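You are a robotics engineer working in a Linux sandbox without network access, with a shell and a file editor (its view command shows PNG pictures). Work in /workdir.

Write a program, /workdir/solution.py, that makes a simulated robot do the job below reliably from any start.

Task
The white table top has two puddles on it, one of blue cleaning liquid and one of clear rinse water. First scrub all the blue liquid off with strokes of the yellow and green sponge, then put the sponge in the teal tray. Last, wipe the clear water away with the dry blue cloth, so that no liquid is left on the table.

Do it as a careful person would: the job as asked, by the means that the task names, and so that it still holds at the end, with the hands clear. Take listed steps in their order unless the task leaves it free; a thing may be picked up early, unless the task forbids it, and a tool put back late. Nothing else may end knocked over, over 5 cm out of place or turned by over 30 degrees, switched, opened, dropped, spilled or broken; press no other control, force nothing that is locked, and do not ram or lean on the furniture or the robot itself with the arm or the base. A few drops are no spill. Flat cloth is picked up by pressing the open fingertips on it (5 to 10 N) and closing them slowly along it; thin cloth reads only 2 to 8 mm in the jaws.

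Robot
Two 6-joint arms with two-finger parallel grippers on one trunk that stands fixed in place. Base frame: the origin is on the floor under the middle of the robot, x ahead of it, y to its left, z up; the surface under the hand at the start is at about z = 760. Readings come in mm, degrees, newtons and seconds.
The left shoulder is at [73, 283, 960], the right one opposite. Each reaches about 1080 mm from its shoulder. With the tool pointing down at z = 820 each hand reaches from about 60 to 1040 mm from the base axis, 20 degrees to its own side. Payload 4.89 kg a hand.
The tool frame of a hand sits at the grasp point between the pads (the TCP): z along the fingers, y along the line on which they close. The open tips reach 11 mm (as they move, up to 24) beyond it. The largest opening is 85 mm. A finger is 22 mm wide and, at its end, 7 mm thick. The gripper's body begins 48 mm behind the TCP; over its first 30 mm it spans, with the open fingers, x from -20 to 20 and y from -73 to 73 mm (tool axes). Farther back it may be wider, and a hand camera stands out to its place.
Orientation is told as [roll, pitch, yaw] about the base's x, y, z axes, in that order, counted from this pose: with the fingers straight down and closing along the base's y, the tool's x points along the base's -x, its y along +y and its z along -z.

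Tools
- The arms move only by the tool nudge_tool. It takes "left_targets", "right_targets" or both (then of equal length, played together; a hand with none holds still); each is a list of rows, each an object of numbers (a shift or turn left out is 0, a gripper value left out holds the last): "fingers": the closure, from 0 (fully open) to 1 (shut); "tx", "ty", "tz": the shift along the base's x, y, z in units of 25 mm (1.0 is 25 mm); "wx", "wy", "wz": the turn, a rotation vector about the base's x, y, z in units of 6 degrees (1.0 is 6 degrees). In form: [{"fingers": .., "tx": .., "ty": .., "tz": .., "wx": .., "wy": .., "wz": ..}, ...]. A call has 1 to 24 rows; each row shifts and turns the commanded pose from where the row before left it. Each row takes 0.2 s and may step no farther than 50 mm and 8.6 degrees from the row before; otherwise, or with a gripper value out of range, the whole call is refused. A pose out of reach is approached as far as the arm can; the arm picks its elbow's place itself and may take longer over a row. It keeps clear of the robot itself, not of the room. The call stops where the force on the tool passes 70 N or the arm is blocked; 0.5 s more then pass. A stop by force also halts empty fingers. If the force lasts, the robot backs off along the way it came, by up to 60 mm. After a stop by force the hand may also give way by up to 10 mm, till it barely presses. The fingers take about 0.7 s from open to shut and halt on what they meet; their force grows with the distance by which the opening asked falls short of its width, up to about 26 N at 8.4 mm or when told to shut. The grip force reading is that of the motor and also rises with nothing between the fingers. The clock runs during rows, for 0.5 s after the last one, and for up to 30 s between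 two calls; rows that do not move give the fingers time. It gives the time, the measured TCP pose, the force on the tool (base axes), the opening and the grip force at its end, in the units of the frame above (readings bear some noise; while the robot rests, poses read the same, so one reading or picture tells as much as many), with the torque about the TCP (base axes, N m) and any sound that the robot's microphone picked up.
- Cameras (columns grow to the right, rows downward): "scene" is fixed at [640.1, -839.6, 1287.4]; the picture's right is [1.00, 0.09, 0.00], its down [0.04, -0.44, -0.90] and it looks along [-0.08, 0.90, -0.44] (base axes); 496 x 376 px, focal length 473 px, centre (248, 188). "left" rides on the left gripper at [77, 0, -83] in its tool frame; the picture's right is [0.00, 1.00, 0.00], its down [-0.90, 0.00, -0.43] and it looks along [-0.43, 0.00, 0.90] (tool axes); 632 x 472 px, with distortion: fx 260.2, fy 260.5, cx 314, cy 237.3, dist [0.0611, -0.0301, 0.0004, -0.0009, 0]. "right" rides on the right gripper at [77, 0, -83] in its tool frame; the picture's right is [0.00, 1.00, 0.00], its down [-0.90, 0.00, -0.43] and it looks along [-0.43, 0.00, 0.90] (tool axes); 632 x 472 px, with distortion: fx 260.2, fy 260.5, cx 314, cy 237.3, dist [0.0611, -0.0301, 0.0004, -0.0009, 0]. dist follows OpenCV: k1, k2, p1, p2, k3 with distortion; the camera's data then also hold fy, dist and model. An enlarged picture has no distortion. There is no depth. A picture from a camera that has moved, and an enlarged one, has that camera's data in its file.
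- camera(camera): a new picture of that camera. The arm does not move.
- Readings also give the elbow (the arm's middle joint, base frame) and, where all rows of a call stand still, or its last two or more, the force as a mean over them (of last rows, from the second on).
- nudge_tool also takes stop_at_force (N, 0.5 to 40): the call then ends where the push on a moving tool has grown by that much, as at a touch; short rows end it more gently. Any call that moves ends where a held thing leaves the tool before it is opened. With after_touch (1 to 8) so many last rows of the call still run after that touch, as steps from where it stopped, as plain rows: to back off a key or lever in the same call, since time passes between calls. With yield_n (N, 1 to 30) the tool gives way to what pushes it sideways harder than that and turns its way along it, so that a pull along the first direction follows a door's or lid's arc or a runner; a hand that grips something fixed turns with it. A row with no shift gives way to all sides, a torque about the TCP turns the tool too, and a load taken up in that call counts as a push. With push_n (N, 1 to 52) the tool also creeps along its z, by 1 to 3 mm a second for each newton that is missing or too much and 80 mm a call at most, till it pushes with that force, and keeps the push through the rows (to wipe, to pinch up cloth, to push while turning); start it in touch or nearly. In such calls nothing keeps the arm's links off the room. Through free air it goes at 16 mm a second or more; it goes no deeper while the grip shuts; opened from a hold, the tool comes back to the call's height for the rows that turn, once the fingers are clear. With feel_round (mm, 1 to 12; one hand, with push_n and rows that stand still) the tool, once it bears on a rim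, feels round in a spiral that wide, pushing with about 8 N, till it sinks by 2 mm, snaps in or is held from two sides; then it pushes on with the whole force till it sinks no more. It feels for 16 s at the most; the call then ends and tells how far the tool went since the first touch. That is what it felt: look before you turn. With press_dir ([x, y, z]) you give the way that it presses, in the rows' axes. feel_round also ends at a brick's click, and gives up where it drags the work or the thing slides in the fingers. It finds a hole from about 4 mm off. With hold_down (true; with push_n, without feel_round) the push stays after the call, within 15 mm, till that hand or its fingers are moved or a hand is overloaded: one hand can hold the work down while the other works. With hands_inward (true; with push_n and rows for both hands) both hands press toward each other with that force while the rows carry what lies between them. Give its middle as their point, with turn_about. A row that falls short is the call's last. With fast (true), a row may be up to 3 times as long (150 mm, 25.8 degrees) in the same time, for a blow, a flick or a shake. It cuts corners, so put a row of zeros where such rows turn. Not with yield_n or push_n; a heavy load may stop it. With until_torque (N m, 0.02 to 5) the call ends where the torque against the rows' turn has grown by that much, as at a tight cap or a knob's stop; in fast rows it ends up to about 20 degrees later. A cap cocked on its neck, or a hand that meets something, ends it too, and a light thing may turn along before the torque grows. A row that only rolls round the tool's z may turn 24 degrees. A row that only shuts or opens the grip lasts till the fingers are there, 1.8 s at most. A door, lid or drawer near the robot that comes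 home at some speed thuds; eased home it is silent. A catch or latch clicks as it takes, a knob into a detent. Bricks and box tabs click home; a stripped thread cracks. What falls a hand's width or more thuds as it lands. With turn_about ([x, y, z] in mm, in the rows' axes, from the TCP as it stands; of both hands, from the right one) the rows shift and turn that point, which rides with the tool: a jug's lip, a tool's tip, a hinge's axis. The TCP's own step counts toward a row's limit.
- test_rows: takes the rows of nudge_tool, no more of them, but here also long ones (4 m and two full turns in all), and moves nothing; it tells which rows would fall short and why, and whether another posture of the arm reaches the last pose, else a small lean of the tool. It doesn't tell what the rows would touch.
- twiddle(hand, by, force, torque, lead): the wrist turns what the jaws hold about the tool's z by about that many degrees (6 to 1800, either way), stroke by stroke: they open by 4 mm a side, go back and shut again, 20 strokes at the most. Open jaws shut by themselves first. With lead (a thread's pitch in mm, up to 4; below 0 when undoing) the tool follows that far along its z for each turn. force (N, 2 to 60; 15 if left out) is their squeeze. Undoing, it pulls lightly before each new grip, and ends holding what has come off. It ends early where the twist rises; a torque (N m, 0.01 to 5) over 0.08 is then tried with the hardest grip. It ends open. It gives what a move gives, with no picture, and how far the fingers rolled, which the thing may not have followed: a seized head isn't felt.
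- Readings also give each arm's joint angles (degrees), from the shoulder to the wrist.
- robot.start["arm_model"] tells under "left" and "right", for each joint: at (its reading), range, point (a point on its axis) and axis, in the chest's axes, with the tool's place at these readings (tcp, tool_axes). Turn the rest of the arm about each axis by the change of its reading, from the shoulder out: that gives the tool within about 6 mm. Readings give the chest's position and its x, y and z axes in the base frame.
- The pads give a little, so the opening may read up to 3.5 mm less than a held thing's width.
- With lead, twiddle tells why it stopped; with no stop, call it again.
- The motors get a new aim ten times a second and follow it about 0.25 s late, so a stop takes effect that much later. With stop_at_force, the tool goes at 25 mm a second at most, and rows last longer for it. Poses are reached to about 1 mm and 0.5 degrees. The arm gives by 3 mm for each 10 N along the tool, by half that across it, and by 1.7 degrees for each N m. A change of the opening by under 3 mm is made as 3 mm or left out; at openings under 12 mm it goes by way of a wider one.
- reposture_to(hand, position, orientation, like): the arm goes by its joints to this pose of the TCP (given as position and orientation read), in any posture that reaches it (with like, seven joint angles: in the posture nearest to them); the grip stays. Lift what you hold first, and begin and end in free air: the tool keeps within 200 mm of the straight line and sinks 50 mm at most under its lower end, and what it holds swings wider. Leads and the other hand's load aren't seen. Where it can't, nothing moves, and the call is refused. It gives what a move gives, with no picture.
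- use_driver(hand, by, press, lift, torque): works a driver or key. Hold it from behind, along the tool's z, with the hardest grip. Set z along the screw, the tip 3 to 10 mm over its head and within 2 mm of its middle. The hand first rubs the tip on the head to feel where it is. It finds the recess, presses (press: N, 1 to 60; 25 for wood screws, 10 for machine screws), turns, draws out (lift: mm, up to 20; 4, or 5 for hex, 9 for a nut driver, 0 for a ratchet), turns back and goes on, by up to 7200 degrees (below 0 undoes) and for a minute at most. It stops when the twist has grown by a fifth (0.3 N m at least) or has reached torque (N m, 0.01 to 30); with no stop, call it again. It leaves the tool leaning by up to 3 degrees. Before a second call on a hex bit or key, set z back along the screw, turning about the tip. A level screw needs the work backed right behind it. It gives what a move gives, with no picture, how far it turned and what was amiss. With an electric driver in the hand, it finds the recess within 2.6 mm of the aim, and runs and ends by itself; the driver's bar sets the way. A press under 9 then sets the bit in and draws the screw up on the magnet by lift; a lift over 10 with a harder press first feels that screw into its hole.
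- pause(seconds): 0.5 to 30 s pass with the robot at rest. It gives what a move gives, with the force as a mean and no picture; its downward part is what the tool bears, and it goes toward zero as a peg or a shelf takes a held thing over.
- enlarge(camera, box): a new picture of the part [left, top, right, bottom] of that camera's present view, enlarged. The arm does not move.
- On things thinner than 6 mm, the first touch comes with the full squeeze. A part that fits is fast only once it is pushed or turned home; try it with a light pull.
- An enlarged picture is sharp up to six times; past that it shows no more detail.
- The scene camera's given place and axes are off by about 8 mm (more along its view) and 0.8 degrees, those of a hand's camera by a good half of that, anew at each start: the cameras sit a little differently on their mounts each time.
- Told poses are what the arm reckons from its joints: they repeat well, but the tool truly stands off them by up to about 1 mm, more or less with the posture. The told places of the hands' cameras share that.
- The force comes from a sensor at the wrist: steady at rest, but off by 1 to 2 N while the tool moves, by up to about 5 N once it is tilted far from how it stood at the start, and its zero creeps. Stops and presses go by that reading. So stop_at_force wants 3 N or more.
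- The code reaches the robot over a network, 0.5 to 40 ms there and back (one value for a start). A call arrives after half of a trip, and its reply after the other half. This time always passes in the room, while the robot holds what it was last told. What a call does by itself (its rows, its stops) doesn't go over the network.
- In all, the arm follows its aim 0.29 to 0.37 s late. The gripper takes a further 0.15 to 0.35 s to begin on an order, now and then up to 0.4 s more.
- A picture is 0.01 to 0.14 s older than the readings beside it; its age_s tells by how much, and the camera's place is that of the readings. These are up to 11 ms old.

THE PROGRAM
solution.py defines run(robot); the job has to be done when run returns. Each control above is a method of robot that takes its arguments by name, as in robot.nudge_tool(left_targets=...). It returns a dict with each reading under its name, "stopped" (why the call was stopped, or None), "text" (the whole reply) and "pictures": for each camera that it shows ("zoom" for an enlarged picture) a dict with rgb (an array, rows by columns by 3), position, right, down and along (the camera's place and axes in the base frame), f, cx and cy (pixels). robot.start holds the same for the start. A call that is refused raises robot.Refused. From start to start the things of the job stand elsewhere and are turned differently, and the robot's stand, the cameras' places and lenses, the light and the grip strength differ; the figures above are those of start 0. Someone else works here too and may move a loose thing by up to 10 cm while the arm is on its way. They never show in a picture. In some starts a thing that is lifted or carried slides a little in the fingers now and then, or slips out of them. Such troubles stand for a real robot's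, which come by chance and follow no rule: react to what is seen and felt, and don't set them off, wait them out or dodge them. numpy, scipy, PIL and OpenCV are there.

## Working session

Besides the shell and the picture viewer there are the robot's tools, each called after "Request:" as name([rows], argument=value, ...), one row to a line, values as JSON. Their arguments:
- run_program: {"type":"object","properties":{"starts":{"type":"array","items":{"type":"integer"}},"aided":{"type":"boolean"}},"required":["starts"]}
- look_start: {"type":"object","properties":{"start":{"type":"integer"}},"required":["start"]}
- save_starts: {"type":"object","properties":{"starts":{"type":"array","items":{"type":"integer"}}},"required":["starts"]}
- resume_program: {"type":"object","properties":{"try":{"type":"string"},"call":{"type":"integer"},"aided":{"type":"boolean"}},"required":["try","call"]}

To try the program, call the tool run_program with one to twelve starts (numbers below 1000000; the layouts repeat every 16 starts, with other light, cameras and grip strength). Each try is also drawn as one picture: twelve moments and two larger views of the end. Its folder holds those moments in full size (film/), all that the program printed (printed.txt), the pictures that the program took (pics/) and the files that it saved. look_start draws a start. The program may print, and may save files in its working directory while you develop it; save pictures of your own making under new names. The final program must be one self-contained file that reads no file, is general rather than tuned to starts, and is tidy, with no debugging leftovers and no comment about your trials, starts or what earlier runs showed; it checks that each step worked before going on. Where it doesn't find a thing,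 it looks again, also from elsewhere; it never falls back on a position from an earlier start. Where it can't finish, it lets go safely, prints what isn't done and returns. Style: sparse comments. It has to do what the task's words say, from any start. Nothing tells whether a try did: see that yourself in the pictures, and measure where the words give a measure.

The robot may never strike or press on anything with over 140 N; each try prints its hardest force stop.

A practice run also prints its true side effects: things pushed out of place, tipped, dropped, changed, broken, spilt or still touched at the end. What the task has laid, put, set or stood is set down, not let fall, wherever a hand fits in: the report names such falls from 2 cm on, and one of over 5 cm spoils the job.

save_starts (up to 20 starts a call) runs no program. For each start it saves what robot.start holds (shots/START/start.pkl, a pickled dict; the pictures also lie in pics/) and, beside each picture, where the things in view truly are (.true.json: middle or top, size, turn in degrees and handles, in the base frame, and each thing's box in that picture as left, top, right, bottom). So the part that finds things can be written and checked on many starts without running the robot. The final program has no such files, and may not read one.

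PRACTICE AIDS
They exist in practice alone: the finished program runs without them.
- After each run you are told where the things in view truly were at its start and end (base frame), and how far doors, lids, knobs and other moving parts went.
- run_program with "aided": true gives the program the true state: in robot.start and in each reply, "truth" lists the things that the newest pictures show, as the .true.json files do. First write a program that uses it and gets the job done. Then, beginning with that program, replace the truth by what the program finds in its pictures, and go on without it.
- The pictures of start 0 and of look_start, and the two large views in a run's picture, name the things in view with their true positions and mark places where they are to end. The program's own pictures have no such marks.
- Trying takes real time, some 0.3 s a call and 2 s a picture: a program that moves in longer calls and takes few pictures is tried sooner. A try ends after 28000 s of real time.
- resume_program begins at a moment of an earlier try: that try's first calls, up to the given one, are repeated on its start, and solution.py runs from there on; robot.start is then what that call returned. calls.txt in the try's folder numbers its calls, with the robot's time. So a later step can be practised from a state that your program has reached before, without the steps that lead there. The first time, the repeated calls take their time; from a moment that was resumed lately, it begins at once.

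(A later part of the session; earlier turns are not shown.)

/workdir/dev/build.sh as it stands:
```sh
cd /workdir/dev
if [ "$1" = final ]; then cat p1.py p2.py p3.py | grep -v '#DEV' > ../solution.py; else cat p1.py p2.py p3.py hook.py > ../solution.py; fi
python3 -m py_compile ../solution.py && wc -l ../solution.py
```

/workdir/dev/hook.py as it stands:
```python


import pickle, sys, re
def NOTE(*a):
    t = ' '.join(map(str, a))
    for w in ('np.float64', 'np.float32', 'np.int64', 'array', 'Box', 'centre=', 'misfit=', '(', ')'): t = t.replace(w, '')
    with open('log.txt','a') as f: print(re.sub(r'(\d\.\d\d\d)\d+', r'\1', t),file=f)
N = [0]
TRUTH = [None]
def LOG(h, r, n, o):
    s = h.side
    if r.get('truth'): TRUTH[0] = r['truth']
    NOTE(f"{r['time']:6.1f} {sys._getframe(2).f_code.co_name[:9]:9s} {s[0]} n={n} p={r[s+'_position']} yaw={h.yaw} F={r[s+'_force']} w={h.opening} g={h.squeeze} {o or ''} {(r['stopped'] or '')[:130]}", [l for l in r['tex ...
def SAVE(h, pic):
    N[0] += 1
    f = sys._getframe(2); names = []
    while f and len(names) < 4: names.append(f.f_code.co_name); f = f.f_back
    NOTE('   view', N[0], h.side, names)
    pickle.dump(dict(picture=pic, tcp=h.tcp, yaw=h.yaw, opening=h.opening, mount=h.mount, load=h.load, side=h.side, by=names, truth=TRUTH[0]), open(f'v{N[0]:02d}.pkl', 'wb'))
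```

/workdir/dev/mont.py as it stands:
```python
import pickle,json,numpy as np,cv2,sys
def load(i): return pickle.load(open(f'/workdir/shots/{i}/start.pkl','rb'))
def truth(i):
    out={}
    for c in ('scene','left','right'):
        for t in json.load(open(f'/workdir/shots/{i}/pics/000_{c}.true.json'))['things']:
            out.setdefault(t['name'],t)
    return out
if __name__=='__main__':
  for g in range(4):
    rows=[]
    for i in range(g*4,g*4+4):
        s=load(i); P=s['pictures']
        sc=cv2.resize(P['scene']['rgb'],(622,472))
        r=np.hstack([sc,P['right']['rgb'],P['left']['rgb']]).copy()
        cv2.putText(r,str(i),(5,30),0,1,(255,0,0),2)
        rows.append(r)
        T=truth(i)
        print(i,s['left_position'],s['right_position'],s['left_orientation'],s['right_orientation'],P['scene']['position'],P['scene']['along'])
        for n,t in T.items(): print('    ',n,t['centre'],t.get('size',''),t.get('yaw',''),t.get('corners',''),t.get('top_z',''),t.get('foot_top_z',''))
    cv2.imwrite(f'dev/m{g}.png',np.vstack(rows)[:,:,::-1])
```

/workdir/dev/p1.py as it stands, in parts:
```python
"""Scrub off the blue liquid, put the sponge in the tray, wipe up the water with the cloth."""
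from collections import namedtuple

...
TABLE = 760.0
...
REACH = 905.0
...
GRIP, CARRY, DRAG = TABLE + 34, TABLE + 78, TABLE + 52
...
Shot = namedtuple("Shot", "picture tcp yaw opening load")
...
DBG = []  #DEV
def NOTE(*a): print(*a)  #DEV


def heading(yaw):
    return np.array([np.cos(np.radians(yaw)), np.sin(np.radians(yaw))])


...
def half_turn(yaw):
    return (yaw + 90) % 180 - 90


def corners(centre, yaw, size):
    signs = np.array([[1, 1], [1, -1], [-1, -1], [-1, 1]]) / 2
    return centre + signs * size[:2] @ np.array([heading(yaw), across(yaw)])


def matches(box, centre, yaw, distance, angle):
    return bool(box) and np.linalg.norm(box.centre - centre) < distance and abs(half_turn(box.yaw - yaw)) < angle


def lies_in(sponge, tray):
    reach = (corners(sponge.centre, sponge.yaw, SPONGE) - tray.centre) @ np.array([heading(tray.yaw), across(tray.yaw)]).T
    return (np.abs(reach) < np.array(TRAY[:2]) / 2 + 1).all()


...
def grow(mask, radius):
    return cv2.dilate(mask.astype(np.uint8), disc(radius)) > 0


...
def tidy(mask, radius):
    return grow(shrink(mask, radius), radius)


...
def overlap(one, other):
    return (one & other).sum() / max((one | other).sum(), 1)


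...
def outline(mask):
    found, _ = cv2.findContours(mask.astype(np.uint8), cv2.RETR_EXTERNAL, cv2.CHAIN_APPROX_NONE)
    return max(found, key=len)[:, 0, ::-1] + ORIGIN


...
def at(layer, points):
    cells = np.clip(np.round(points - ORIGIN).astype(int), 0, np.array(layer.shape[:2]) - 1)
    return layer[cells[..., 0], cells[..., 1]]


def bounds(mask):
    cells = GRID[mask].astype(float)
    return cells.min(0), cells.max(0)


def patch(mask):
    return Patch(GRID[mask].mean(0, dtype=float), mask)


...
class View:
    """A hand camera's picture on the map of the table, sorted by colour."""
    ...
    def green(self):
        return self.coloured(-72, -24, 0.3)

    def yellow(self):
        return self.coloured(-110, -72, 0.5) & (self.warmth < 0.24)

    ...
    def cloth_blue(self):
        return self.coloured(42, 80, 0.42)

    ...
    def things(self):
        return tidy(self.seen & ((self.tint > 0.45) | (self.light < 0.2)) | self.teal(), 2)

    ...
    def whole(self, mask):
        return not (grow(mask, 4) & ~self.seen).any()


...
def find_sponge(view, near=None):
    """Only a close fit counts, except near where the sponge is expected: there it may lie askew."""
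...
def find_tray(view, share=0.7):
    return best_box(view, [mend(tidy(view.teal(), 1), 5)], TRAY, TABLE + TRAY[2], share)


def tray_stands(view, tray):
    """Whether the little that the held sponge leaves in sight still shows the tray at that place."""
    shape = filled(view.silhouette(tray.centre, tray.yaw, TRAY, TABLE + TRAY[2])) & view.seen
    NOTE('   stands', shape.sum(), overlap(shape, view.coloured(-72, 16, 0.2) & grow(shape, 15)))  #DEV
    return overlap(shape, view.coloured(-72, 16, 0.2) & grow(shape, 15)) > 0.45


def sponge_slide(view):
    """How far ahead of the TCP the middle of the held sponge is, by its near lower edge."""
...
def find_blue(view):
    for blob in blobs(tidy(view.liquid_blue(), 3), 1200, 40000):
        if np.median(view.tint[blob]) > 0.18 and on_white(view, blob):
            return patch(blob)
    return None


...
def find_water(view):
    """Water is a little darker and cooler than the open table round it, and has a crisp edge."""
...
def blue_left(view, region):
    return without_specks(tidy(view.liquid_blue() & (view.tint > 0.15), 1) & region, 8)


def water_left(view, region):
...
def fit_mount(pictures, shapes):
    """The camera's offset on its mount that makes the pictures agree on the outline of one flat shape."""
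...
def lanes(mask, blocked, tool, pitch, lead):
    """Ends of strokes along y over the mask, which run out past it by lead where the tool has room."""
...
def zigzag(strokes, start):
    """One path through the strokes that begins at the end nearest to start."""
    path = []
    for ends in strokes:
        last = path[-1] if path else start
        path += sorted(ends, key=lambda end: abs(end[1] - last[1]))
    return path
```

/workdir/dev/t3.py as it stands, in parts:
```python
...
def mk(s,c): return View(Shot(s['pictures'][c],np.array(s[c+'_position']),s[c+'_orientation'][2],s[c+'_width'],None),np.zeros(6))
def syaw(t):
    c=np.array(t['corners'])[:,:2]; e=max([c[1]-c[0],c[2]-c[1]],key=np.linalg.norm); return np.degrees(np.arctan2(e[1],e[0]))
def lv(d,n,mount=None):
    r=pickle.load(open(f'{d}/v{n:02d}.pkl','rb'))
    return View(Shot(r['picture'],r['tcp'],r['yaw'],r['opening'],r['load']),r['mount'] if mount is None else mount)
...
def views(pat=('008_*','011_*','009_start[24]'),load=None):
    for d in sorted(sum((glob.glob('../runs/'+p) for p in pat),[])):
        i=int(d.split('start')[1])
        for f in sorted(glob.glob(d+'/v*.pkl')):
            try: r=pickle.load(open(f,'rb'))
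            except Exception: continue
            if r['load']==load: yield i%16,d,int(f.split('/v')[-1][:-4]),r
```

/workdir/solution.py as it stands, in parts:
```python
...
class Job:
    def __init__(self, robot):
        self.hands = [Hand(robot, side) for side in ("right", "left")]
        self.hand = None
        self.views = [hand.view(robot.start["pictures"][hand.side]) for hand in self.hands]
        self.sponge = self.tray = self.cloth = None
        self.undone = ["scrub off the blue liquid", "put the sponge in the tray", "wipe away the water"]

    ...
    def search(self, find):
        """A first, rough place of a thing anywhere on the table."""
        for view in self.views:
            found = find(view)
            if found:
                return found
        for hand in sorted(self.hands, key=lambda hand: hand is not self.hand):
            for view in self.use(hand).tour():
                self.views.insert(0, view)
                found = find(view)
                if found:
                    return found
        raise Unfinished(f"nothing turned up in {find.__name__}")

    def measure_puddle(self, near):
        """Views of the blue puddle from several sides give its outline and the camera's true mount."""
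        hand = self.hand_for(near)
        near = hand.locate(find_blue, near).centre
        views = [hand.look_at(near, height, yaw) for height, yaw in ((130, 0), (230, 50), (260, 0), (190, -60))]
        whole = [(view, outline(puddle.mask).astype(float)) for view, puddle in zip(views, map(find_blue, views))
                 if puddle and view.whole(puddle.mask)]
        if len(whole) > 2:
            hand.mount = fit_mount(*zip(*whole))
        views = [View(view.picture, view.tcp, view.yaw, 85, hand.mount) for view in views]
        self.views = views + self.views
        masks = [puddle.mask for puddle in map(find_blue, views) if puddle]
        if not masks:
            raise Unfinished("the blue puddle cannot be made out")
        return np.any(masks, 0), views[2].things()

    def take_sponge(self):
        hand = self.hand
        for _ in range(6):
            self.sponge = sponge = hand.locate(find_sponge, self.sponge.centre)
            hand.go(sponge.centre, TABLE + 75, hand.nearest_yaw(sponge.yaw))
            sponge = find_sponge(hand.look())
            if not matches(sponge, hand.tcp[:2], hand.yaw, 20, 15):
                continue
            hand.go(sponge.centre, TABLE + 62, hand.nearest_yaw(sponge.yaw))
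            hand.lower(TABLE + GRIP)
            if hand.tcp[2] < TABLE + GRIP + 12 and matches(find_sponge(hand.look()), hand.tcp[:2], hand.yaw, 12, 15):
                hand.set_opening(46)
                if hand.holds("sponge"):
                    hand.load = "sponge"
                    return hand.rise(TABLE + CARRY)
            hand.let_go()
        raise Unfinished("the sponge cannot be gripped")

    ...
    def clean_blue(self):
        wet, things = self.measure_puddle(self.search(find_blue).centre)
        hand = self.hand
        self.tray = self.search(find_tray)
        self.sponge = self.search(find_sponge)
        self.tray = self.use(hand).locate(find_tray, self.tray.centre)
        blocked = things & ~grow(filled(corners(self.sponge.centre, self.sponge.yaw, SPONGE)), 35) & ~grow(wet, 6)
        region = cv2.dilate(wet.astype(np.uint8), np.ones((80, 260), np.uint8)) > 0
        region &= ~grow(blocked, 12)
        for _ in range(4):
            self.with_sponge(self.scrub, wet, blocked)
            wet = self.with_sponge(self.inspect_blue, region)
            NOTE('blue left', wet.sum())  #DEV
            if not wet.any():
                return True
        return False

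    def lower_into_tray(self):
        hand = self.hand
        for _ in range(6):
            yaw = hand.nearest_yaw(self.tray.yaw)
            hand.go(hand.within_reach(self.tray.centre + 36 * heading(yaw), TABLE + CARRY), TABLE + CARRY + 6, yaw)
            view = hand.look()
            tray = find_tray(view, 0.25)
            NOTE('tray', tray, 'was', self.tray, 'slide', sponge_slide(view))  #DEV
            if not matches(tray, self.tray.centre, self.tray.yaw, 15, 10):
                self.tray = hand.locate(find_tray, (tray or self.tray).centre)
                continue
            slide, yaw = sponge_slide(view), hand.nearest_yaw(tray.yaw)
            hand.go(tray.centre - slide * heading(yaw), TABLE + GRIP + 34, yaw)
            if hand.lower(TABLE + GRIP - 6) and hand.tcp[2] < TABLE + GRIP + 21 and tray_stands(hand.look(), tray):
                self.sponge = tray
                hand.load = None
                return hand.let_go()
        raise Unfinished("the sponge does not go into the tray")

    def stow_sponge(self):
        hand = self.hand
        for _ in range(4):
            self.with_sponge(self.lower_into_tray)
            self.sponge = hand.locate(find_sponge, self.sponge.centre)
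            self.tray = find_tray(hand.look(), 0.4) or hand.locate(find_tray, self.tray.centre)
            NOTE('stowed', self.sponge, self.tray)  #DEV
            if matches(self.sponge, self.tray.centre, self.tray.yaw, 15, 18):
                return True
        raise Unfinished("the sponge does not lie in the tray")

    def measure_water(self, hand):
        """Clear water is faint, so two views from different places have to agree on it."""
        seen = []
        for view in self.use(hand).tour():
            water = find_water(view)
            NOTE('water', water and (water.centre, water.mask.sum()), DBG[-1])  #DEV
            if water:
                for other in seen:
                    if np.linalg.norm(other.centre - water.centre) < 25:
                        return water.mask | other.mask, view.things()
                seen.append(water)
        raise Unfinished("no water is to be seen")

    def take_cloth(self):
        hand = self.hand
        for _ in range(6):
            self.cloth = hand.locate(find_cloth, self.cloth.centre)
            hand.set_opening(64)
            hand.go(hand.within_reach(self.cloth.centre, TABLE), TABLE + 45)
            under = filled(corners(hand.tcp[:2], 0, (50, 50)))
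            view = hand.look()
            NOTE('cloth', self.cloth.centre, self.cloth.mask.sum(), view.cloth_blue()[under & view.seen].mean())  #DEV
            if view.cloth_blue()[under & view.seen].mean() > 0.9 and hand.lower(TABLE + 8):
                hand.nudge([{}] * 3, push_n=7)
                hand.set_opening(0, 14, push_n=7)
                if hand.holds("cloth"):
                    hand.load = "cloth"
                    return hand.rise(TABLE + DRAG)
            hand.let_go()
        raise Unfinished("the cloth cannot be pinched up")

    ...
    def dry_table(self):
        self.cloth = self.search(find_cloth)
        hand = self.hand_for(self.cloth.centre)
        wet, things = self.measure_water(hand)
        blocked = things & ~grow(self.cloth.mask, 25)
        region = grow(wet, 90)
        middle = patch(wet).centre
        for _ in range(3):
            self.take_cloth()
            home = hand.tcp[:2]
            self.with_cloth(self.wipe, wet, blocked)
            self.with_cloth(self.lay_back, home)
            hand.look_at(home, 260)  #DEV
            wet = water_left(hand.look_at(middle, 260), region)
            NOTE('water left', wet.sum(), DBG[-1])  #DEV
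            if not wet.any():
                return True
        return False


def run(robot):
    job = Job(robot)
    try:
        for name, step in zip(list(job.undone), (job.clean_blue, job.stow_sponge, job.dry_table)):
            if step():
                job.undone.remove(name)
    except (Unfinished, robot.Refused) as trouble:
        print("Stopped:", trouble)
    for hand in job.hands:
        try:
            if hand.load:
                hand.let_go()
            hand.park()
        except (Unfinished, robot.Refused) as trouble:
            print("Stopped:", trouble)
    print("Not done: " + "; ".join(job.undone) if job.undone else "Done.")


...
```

View /workdir/dev/t.png

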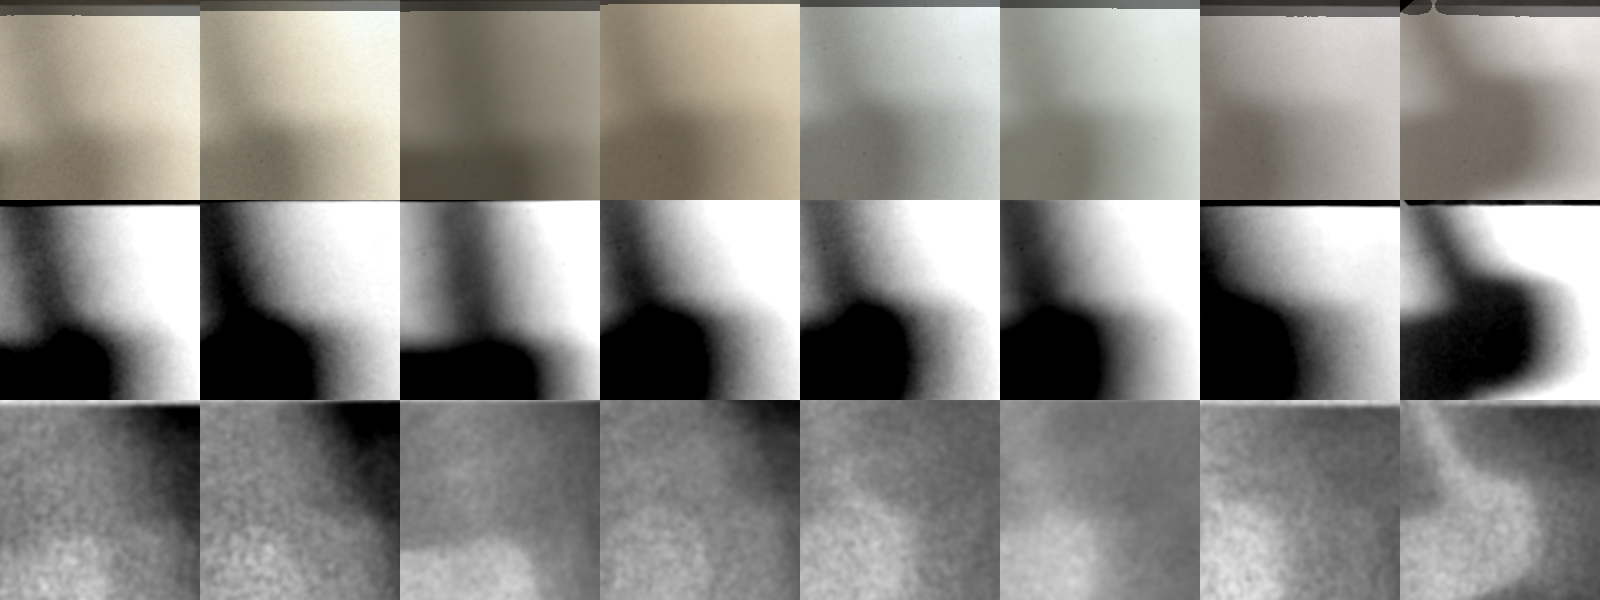

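```bash
cd /workdir/dev; cat > p2.py <<'EOF'


class Unfinished(Exception):
    """A step could not be done."""


class Lost(Exception):
    """The sponge or the cloth is no longer held well."""


class Hand:
    STATIONS = [(580, 230), (640, 160), (500, 330), (680, 330), (620, 40), (490, 130), (740, 200), (600, -80)]

    def __init__(self, robot, side):
        self.robot, self.side = robot, side
        self.outward = 1 if side == "left" else -1
        self.shoulder = np.array(robot.start["arm_model"][side]["point"][0][:2])
        self.mount = np.zeros(6)
        self.load = None
        self.read(robot.start)
        self.first_shot = self.shot(robot.start)

    def read(self, reply):
        self.tcp = np.array(reply[self.side + "_position"], float)
        self.angles = reply[self.side + "_orientation"]
        self.yaw = self.angles[2]
        self.opening = reply[self.side + "_width"]
        self.squeeze = reply[self.side + "_finger_force"]

    def nudge(self, rows, **options):
        for first in range(0, len(rows), 24):
            reply = self.robot.nudge_tool(**{self.side + "_targets": rows[first:first + 24]}, **options)
            self.read(reply)
            LOG(self, reply, len(rows), options)  #DEV
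            if self.load and not self.holds(self.load):
                raise Lost
            if reply["stopped"]:
                return reply["stopped"]
        return None

    def holds(self, load):
        return self.squeeze > 1.5 if load == "sponge" else self.opening > 1.5

    def within_reach(self, xy, z):
        """The place nearest to xy where the upright tool can be at height z."""
        way = xy - self.shoulder
        return self.shoulder + way * min(1, (REACH - 0.3 * max(z - 860, 0)) / np.linalg.norm(way))

    def rows(self, points, step, yaw=None):
        """Rows through the points; the turn to an upright tool at yaw is spread over the longest leg."""
        legs = np.diff([self.tcp, *points], axis=0)
        turn = np.zeros(3)
        if yaw is not None:
            now = Rotation.from_euler("xyz", self.angles, degrees=True)
            lean = Rotation.from_euler("z", self.yaw, degrees=True) * now.inv()
            turn = lean.as_rotvec(degrees=True) + [0, 0, yaw - self.yaw]
        rows, widest = [], np.linalg.norm(legs[:, :2], axis=1).argmax()
        for i, leg in enumerate(legs):
            spin = turn * (i == widest)
            count = int(np.ceil(max(np.linalg.norm(leg) / step, np.linalg.norm(spin) / 8)))
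            values = np.r_[leg / 25, spin / 6] / max(count, 1)
            rows += [dict(zip(("tx", "ty", "tz", "wx", "wy", "wz"), values.tolist()))] * count
        return rows

    def go(self, xy, z, yaw=0.0):
        """Rise first and sink last, unless the whole way is well above the table."""
        goal = np.r_[xy, z]
        for _ in range(3):
            top = max(z, self.tcp[2])
            way = [goal] if min(z, self.tcp[2]) > TABLE + 120 else [np.r_[self.tcp[:2], top], np.r_[xy, top], goal]
            self.nudge(self.rows(way, 22 if self.load else 40, yaw) + [{}])
            if np.linalg.norm(self.tcp - goal) < 8 and abs(self.yaw - yaw) < 4:
                return
        raise Unfinished(f"the {self.side} hand cannot get to {goal.round()}")

    def rise(self, z):
        if z > self.tcp[2]:
            self.nudge(self.rows([np.r_[self.tcp[:2], z]], 12 if self.load else 25))

    def lower(self, z):
        """Sink to z or until something is touched; tells whether it was."""
        return bool(self.nudge(self.rows([np.r_[self.tcp[:2], z]], 4), stop_at_force=4))

    def stroke(self, points, push):
        for xy in points:
            if self.nudge(self.rows([np.r_[xy, self.tcp[2]]], 12), push_n=push):
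                raise Lost

    def set_opening(self, width, rows=1, **options):
        if abs(width - self.opening) > 3:
            closures = np.linspace(1 - self.opening / 85, 1 - width / 85, rows + 1)[1:].clip(0, 1)
            self.nudge([{"fingers": closure} for closure in closures.tolist()] + [{}, {}], **options)

    def set_down(self):
        """Lower whatever is still held onto what lies under it, and leave it."""
        if self.load and self.holds(self.load):
            self.load = None
            self.lower(TABLE + 20)
        self.let_go()

    def let_go(self, **options):
        self.load = None
        self.set_opening(max(70, self.opening), 6, **options)
        self.rise(TABLE + 100)
        self.set_opening(85)

    def nearest_yaw(self, yaw):
        """Of the two ways to line up with a box, the one that turns the wrist least."""
        return min((y for y in (yaw - 180, yaw, yaw + 180) if abs(y) <= 110), key=lambda y: abs(y - self.yaw))

    def shot(self, reply):
        SAVE(self, reply["pictures"][self.side])  #DEV
        return Shot(reply["pictures"][self.side], self.tcp, self.yaw, self.opening, self.load)

    def look(self):
        return View(self.shot(self.robot.camera(camera=self.side)), self.mount)

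    def look_at(self, xy, z, yaw=0.0):
        """Bring xy to the middle of the part of the picture that the hand leaves free."""
        ahead = 77 - (0 if self.load else 0.18) * (z - TABLE + 83)
        self.go(self.within_reach(xy + ahead * heading(yaw), z), z, yaw)
        return self.look()

    def tour(self, near=None):
        """Views from several sides of near, then of this hand's part of the table."""
        if near is not None:
            for height, yaw in ((170, 0), (260, 0), (240, 45), (240, -45)):
                yield self.look_at(near, TABLE + height, yaw)
        for x, y in self.STATIONS:
            self.go([x, y * self.outward], TABLE + 260)
            yield self.look()

    def locate(self, name, find, near):
        found = next(filter(None, map(find, self.tour(near))), None)
        if not found:
            raise Unfinished(f"the {name} is nowhere to be seen")
        return found

    def park(self):
        place = np.array([470, 400 * self.outward, TABLE + 290])
        if np.linalg.norm(self.tcp - place) > 10:
            self.go(place[:2], place[2])
EOF
cat > p3.py <<'EOF'


class Job:
    def __init__(self, robot):
        self.hands = [Hand(robot, side) for side in ("right", "left")]
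        self.hand = None
        self.sponge = self.tray = self.cloth = None

    def use(self, hand):
        """Work with this hand, with the other one out of its way."""
        self.hands[hand is self.hands[0]].park()
        self.hand = hand
        return hand

    def hand_for(self, xy):
        return self.use(self.hands[int(xy[1] > 0)])

    def all_views(self):
        for hand in sorted(self.hands, key=lambda other: other is not self.hand):
            yield from self.use(hand).tour()

    def search(self, name, find):
        """A first, rough place of a thing anywhere on the table."""
        first_views = (View(hand.first_shot, hand.mount) for hand in self.hands)
        found = next(filter(None, map(find, chain(first_views, self.all_views()))), None)
        if not found:
            raise Unfinished(f"the {name} is nowhere to be seen")
        return found

    def holding(self, take, step, *arguments):
        """Do a step with a thing in the hand, taking it up anew whenever it gets away."""
        near = None
        for _ in range(6):
            try:
                if not self.hand.load:
                    take(near)
                return step(*arguments)
            except Lost:
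                NOTE('LOST')  #DEV
                near = self.hand.tcp[:2]
                self.hand.set_down()
        raise Unfinished("the hand keeps losing its hold")

    def measure_puddle(self):
        """Views of the blue puddle from several sides give its outline and the camera's true mount."""
        near = self.search("blue puddle", find_blue).centre
        hand = self.hand_for(near)
        near = hand.locate("blue puddle", find_blue, near).centre
        shots, shapes = [], []
        for height, yaw in ((130, 0), (230, 50), (260, 0), (190, -60)):
            view = hand.look_at(near, TABLE + height, yaw)
            puddle = find_blue(view)
            shots.append(view.shot)
            if puddle and view.whole(puddle.mask):
                shapes.append((view.shot.picture, outline(puddle.mask).astype(float)))
        if len(shapes) > 2:
            hand.mount = fit_mount(*zip(*shapes))
        puddles = [puddle.mask for puddle in (find_blue(View(shot, hand.mount)) for shot in shots) if puddle]
        if not puddles:
            raise Unfinished("the blue puddle cannot be made out")
        view = View(shots[2], hand.mount)
        wet = np.any(puddles, axis=0)
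        return wet, view.things() & ~grow(tidy(view.green() | view.yellow(), 2) | wet, 8)

    def locate_sponge(self, near):
        self.sponge = self.hand.locate("sponge", lambda view: find_sponge(view, near), near)
        return self.sponge

    def take_sponge(self, near):
        hand = self.hand
        for _ in range(6):
            sponge = self.locate_sponge(self.sponge.centre if near is None else near)
            near = sponge.centre
            hand.go(near, GRIP + 41, hand.nearest_yaw(sponge.yaw))
            sponge = find_sponge(hand.look(), near)
            NOTE('sponge', self.sponge, sponge)  #DEV
            if not matches(sponge, near, hand.yaw, 20, 15):
                continue
            hand.go(sponge.centre, GRIP + 28, hand.nearest_yaw(sponge.yaw))
            hand.lower(GRIP)
            if hand.tcp[2] < GRIP + 12 and matches(find_sponge(hand.look(), near), hand.tcp[:2], hand.yaw, 12, 15):
                hand.set_opening(46)
                if hand.holds("sponge"):
                    hand.load = "sponge"
                    return hand.rise(CARRY)
            hand.let_go()
        raise Unfinished("the sponge cannot be gripped")

    def scrub(self, wet, blocked):
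        hand = self.hand
        path = zigzag(lanes(wet, blocked, (100, 76), 35, 45) + lanes(wet, blocked, (100, 76), 35, 70)[::-1], hand.tcp)
        hand.go(path[0], CARRY)
        hand.go(path[0], GRIP + 22)
        if not hand.lower(GRIP - 6) or hand.tcp[2] > GRIP + 14:
            raise Lost
        hand.stroke(path[1:], 6)
        hand.rise(CARRY)

    def inspect(self, region):
        """The blue that is left; the sponge stays low, so it takes three pictures to see it all."""
        (near, right), (far, left) = bounds(region)
        spots = [np.array([x, (left + right) / 2]) for x in np.linspace(near + 40, far - 40, 3)]
        return np.any([blue_left(self.hand.look_at(xy, CARRY + 4), region) for xy in spots], axis=0)

    def clean_blue(self):
        wet, blocked = self.measure_puddle()
        hand = self.hand
        self.tray, self.sponge = self.search("tray", find_tray), self.search("sponge", find_sponge)
        self.tray = self.use(hand).locate("tray", find_tray, self.tray.centre)
        region = (cv2.dilate(wet.astype(np.uint8), np.ones((80, 260), np.uint8)) > 0) & ~grow(blocked, 12)
        for _ in range(4):
            self.holding(self.take_sponge, self.scrub, wet, blocked)
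            wet = self.holding(self.take_sponge, self.inspect, region)
            NOTE('blue left', wet.sum())  #DEV
            if not wet.any():
                return True
        return False

    def lower_into_tray(self):
        hand = self.hand
        for _ in range(6):
            yaw = hand.nearest_yaw(self.tray.yaw)
            hand.go(hand.within_reach(self.tray.centre + 36 * heading(yaw), CARRY), CARRY + 6, yaw)
            view = hand.look()
            tray = find_tray(view, 0.25)
            NOTE('tray', tray, 'was', self.tray, 'slide', sponge_slide(view))  #DEV
            if not matches(tray, self.tray.centre, self.tray.yaw, 15, 10):
                self.tray = hand.locate("tray", find_tray, (tray or self.tray).centre)
                continue
            yaw = hand.nearest_yaw(tray.yaw)
            hand.go(tray.centre - sponge_slide(view) * heading(yaw), GRIP + 34, yaw)
            if hand.lower(GRIP - 6) and hand.tcp[2] < GRIP + 21 and tray_stands(hand.look(), tray):
                return hand.let_go()
        raise Unfinished("the sponge does not go into the tray")

    def stow_sponge(self):
        hand = self.hand
        for _ in range(4):
            self.holding(self.take_sponge, self.lower_into_tray)
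            near = hand.tcp[:2]
            view = hand.look_at(near, TABLE + 170)
            self.tray = find_tray(view) or hand.locate("tray", find_tray, near)
            self.sponge = find_sponge(view, near) or self.locate_sponge(near)
            NOTE('stowed', self.sponge, self.tray)  #DEV
            if lies_in(self.sponge, self.tray):
                return True
        raise Unfinished("the sponge does not lie in the tray")

    def measure_water(self):
        """Clear water is faint, so two views from different places have to agree on it."""
        sightings = []
        for view in self.all_views():
            DBG.clear()  #DEV
            water = find_water(view)
            NOTE('water', bool(water), DBG[-1:])  #DEV
            if water:
                for other in sightings:
                    if overlap(water.mask, other) > 0.45:
                        return water.mask | other, view.things() & ~grow(tidy(view.cloth_blue(), 2), 8)
                sightings.append(water.mask)
        raise Unfinished("the water is nowhere to be seen")

    def take_cloth(self, near):
        hand = self.hand
        for _ in range(6):
            self.cloth = cloth = hand.locate("cloth", find_cloth, self.cloth.centre if near is None else near)
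            near = cloth.centre
            hand.set_opening(64)
            hand.go(hand.within_reach(near, DRAG), DRAG)
            view = hand.look()
            still_there = overlap(view.cloth_blue() & grow(cloth.mask, 100), cloth.mask & view.seen) > 0.6
            NOTE('cloth', cloth.centre, cloth.mask.sum(), overlap(view.cloth_blue() & grow(cloth.mask, 100), cloth.mask & view.seen))  #DEV
            if still_there and hand.lower(TABLE + 8):
                hand.nudge([{}] * 3, push_n=7)
                hand.set_opening(0, 14, push_n=7)
                if hand.holds("cloth"):
                    hand.load = "cloth"
                    self.cloth_home = hand.tcp[:2] if self.cloth_home is None else self.cloth_home
                    return hand.rise(DRAG)
            hand.let_go()
        raise Unfinished("the cloth cannot be pinched up")

    def wipe(self, wet, blocked):
        hand = self.hand
        strokes = lanes(wet, blocked, (120, 120), 22, 25)
        path = zigzag(strokes[::-1] + strokes, hand.tcp)
        hand.go(path[0], DRAG)
        hand.lower(TABLE + 18)
        hand.stroke(path[1:] + [np.mean(strokes[-1], axis=0)], 5)
        hand.rise(DRAG)

    def lay_back(self):
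        hand = self.hand
        hand.go(self.cloth_home, DRAG)
        hand.lower(TABLE + 18)
        hand.let_go(push_n=3)

    def return_cloth(self):
        for _ in range(3):
            self.holding(self.take_cloth, self.lay_back)
            self.cloth = self.hand.locate("cloth", find_cloth, self.cloth_home)
            NOTE('cloth back', self.cloth.centre - self.cloth_home)  #DEV
            if np.linalg.norm(self.cloth.centre - self.cloth_home) < 35:
                return
        print("The cloth does not lie where it was.")

    def dry_table(self):
        self.cloth = self.search("cloth", find_cloth)
        self.hand_for(self.cloth.centre)
        wet, blocked = self.measure_water()
        hand = self.hand_for(self.cloth.centre)
        region, middle = grow(wet, 90), patch(wet).centre
        for _ in range(3):
            self.holding(self.take_cloth, self.wipe, wet, blocked)
            self.return_cloth()
            spots = (middle, middle - [50, 110 * hand.outward])
            wet = np.any([water_left(hand.look_at(xy, TABLE + 260), region) for xy in spots], axis=0)
            NOTE('water left', wet.sum())  #DEV
            if not wet.any():
                return True
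        return False


def run(robot):
    job = Job(robot)
    steps = {"scrub off the blue liquid": job.clean_blue,
             "put the sponge in the tray": job.stow_sponge,
             "wipe away the water": job.dry_table}
    undone = list(steps)
    try:
        for name, step in steps.items():
            if step():
                undone.remove(name)
    except (Unfinished, robot.Refused) as trouble:
        print("Stopped:", trouble)
    for hand in job.hands:
        try:
            if hand.load:
                hand.set_down()
            hand.park()
        except (Unfinished, robot.Refused) as trouble:
            print("Stopped:", trouble)
    print("Not done: " + "; ".join(undone) if undone else "Done.")
    NOTE('peak MB', resource.getrusage(resource.RUSAGE_SELF).ru_maxrss // 1024, 'cpu', time.process_time())  #DEV
EOF
sed -i 's/self.sponge = self.tray = self.cloth = None/self.sponge = self.tray = self.cloth = self.cloth_home = None/' p3.py
sed -i 's/^from collections import namedtuple/from collections import namedtuple\nfrom itertools import chain/' p1.py
sed -i 's/import pickle, sys, re/import pickle, sys, re, resource, time/; s/f = sys._getframe(2); names = \[\]/f = sys._getframe(2); names = []/' hook.py
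cat > t5.py <<'EOF'
from t3 import *
E={k:[] for k in 'stbc'}; none={k:0 for k in 'stbc'}
t0=time.time()
for i in range(76):
    s=load(i);T=truth(i); c=np.array(T['microfibre cloth']['centre']); off=c[:2]-[898,325]; got=set()
    for cam in ('right','left'):
        v=mk(s,cam)
        for k,f,tr,yw in (('s',find_sponge,T['sponge']['centre'],syaw(T['sponge'])),('t',find_tray,T['printed tray']['centre'],T['printed tray']['yaw']),('b',find_blue,off+[660,-345],0),('c',find_cloth,c,0)):
            r=f(v)
            if r is None: continue
            got.add(k); e=r.centre-tr[:2]; ey=half_turn(r.yaw-yw) if k in 'st' else 0
            if np.linalg.norm(e)>50 or abs(ey)>6: print(i,cam,k,'ERR',np.round(e),round(ey))
            else: E[k].append([*e,ey])
    for k in 'stbc': none[k]+=k not in got
for k,e in E.items(): e=np.array(e); print(k,len(e),'none',none[k],'mean',e.mean(0).round(1),'sd',e.std(0).round(1),'max',np.abs(e).max(0).round(1))
print(time.time()-t0)
for i,d,n,r in views():
    if r['side']=='right' and n>2:
        v=lv(d,n); T=truth(i); s=find_sponge(v); tr=np.array(T['sponge' if n<17 else 'printed tray']['centre'][:2])
        if s and np.linalg.norm(s.centre-tr)>18 or not s and at(v.seen,corners(tr,0,(130,130))).all(): print(d,n,s)
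EOF
python3 t5.py; sh build.sh
```

```text
12 right c ERR [-60.  19.] 0
13 right c ERR [ 37. -55.] 0
17 right c ERR [-57.  16.] 0
19 right c ERR [ 41. -65.] 0
23 right c ERR [ 43. -68.] 0
27 right c ERR [ 14. -57.] 0
29 right c ERR [ 45. -80.] 0
33 right c ERR [-56.  43.] 0
41 right c ERR [-56.  14.] 0
46 right c ERR [-48.  24.] 0
57 right c ERR [ 29. -50.] 0
58 right c ERR [-58.  19.] 0
60 right c ERR [-48.  30.] 0
64 right c ERR [-62.  43.] 0
69 right c ERR [-39.  39.] 0
74 right c ERR [ 41. -44.] 0
s 95 none 3 mean [-1.4 -1.1  0.1] sd [3.9 5.7 0.5] max [11.2 15.7  1.5]
t 127 none 3 mean [-1.1 -1.5  0.1] sd [4.  5.8 0.5] max [ 9.6 16.5  1.4]
b 77 none 0 mean [-1.4 -4.1  0. ] sd [4.3 7.7 0. ] max [11.8 46.4  0. ]
c 110 none 0 mean [ 0.3 -7.5  0. ] sd [15.1 13.8  0. ] max [45.7 43.8  0. ]
73.80519270896912
../runs/008_start6 3 Box(centre=array([ 635.96067824, -124.83630181]), yaw=np.float64(-24.04765457162617), misfit=np.float64(0.5031224333095158))
../runs/011_start0 5 None
../runs/011_start6 4 Box(centre=array([ 636.85687557, -124.99945082]), yaw=np.float64(-23.96607807529128), misfit=np.float64(0.47028250766652996))
832 ../solution.py
```

```bash
cd /workdir/dev; python3 - <<'EOF'
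s=open('p3.py').read()
s=s.replace("""        for _ in range(6):
            self.cloth = cloth = hand.locate("cloth", find_cloth, self.cloth.centre if near is None else near)
            near = cloth.centre
""","""        near = self.cloth.centre if near is None else near
        for _ in range(8):
            self.cloth = cloth = hand.locate("cloth", find_cloth, near)
            off_centre, near = np.linalg.norm(cloth.centre - near), cloth.centre
            if off_centre > 30:
                continue
""")
open('p3.py','w').write(s)
EOF
sh build.sh; cat > rep.sh <<'EOF'
for d in /workdir/runs/$1*; do echo "== $(basename $d)"; grep -h -E "^mount|^tray|^sponge|stowed|blue left|^water|^cloth|stands|LOST|sound|reach|peak" $d/log.txt | sed -E 's/([0-9]\.[0-9][0-9])[0-9]+/\1/g; s/ +/ /g; s/yaw=//g' | cut -c1-${2:-120} | tr '\n' '|'; echo; done
EOF
```

```text
835 ../solution.py
```

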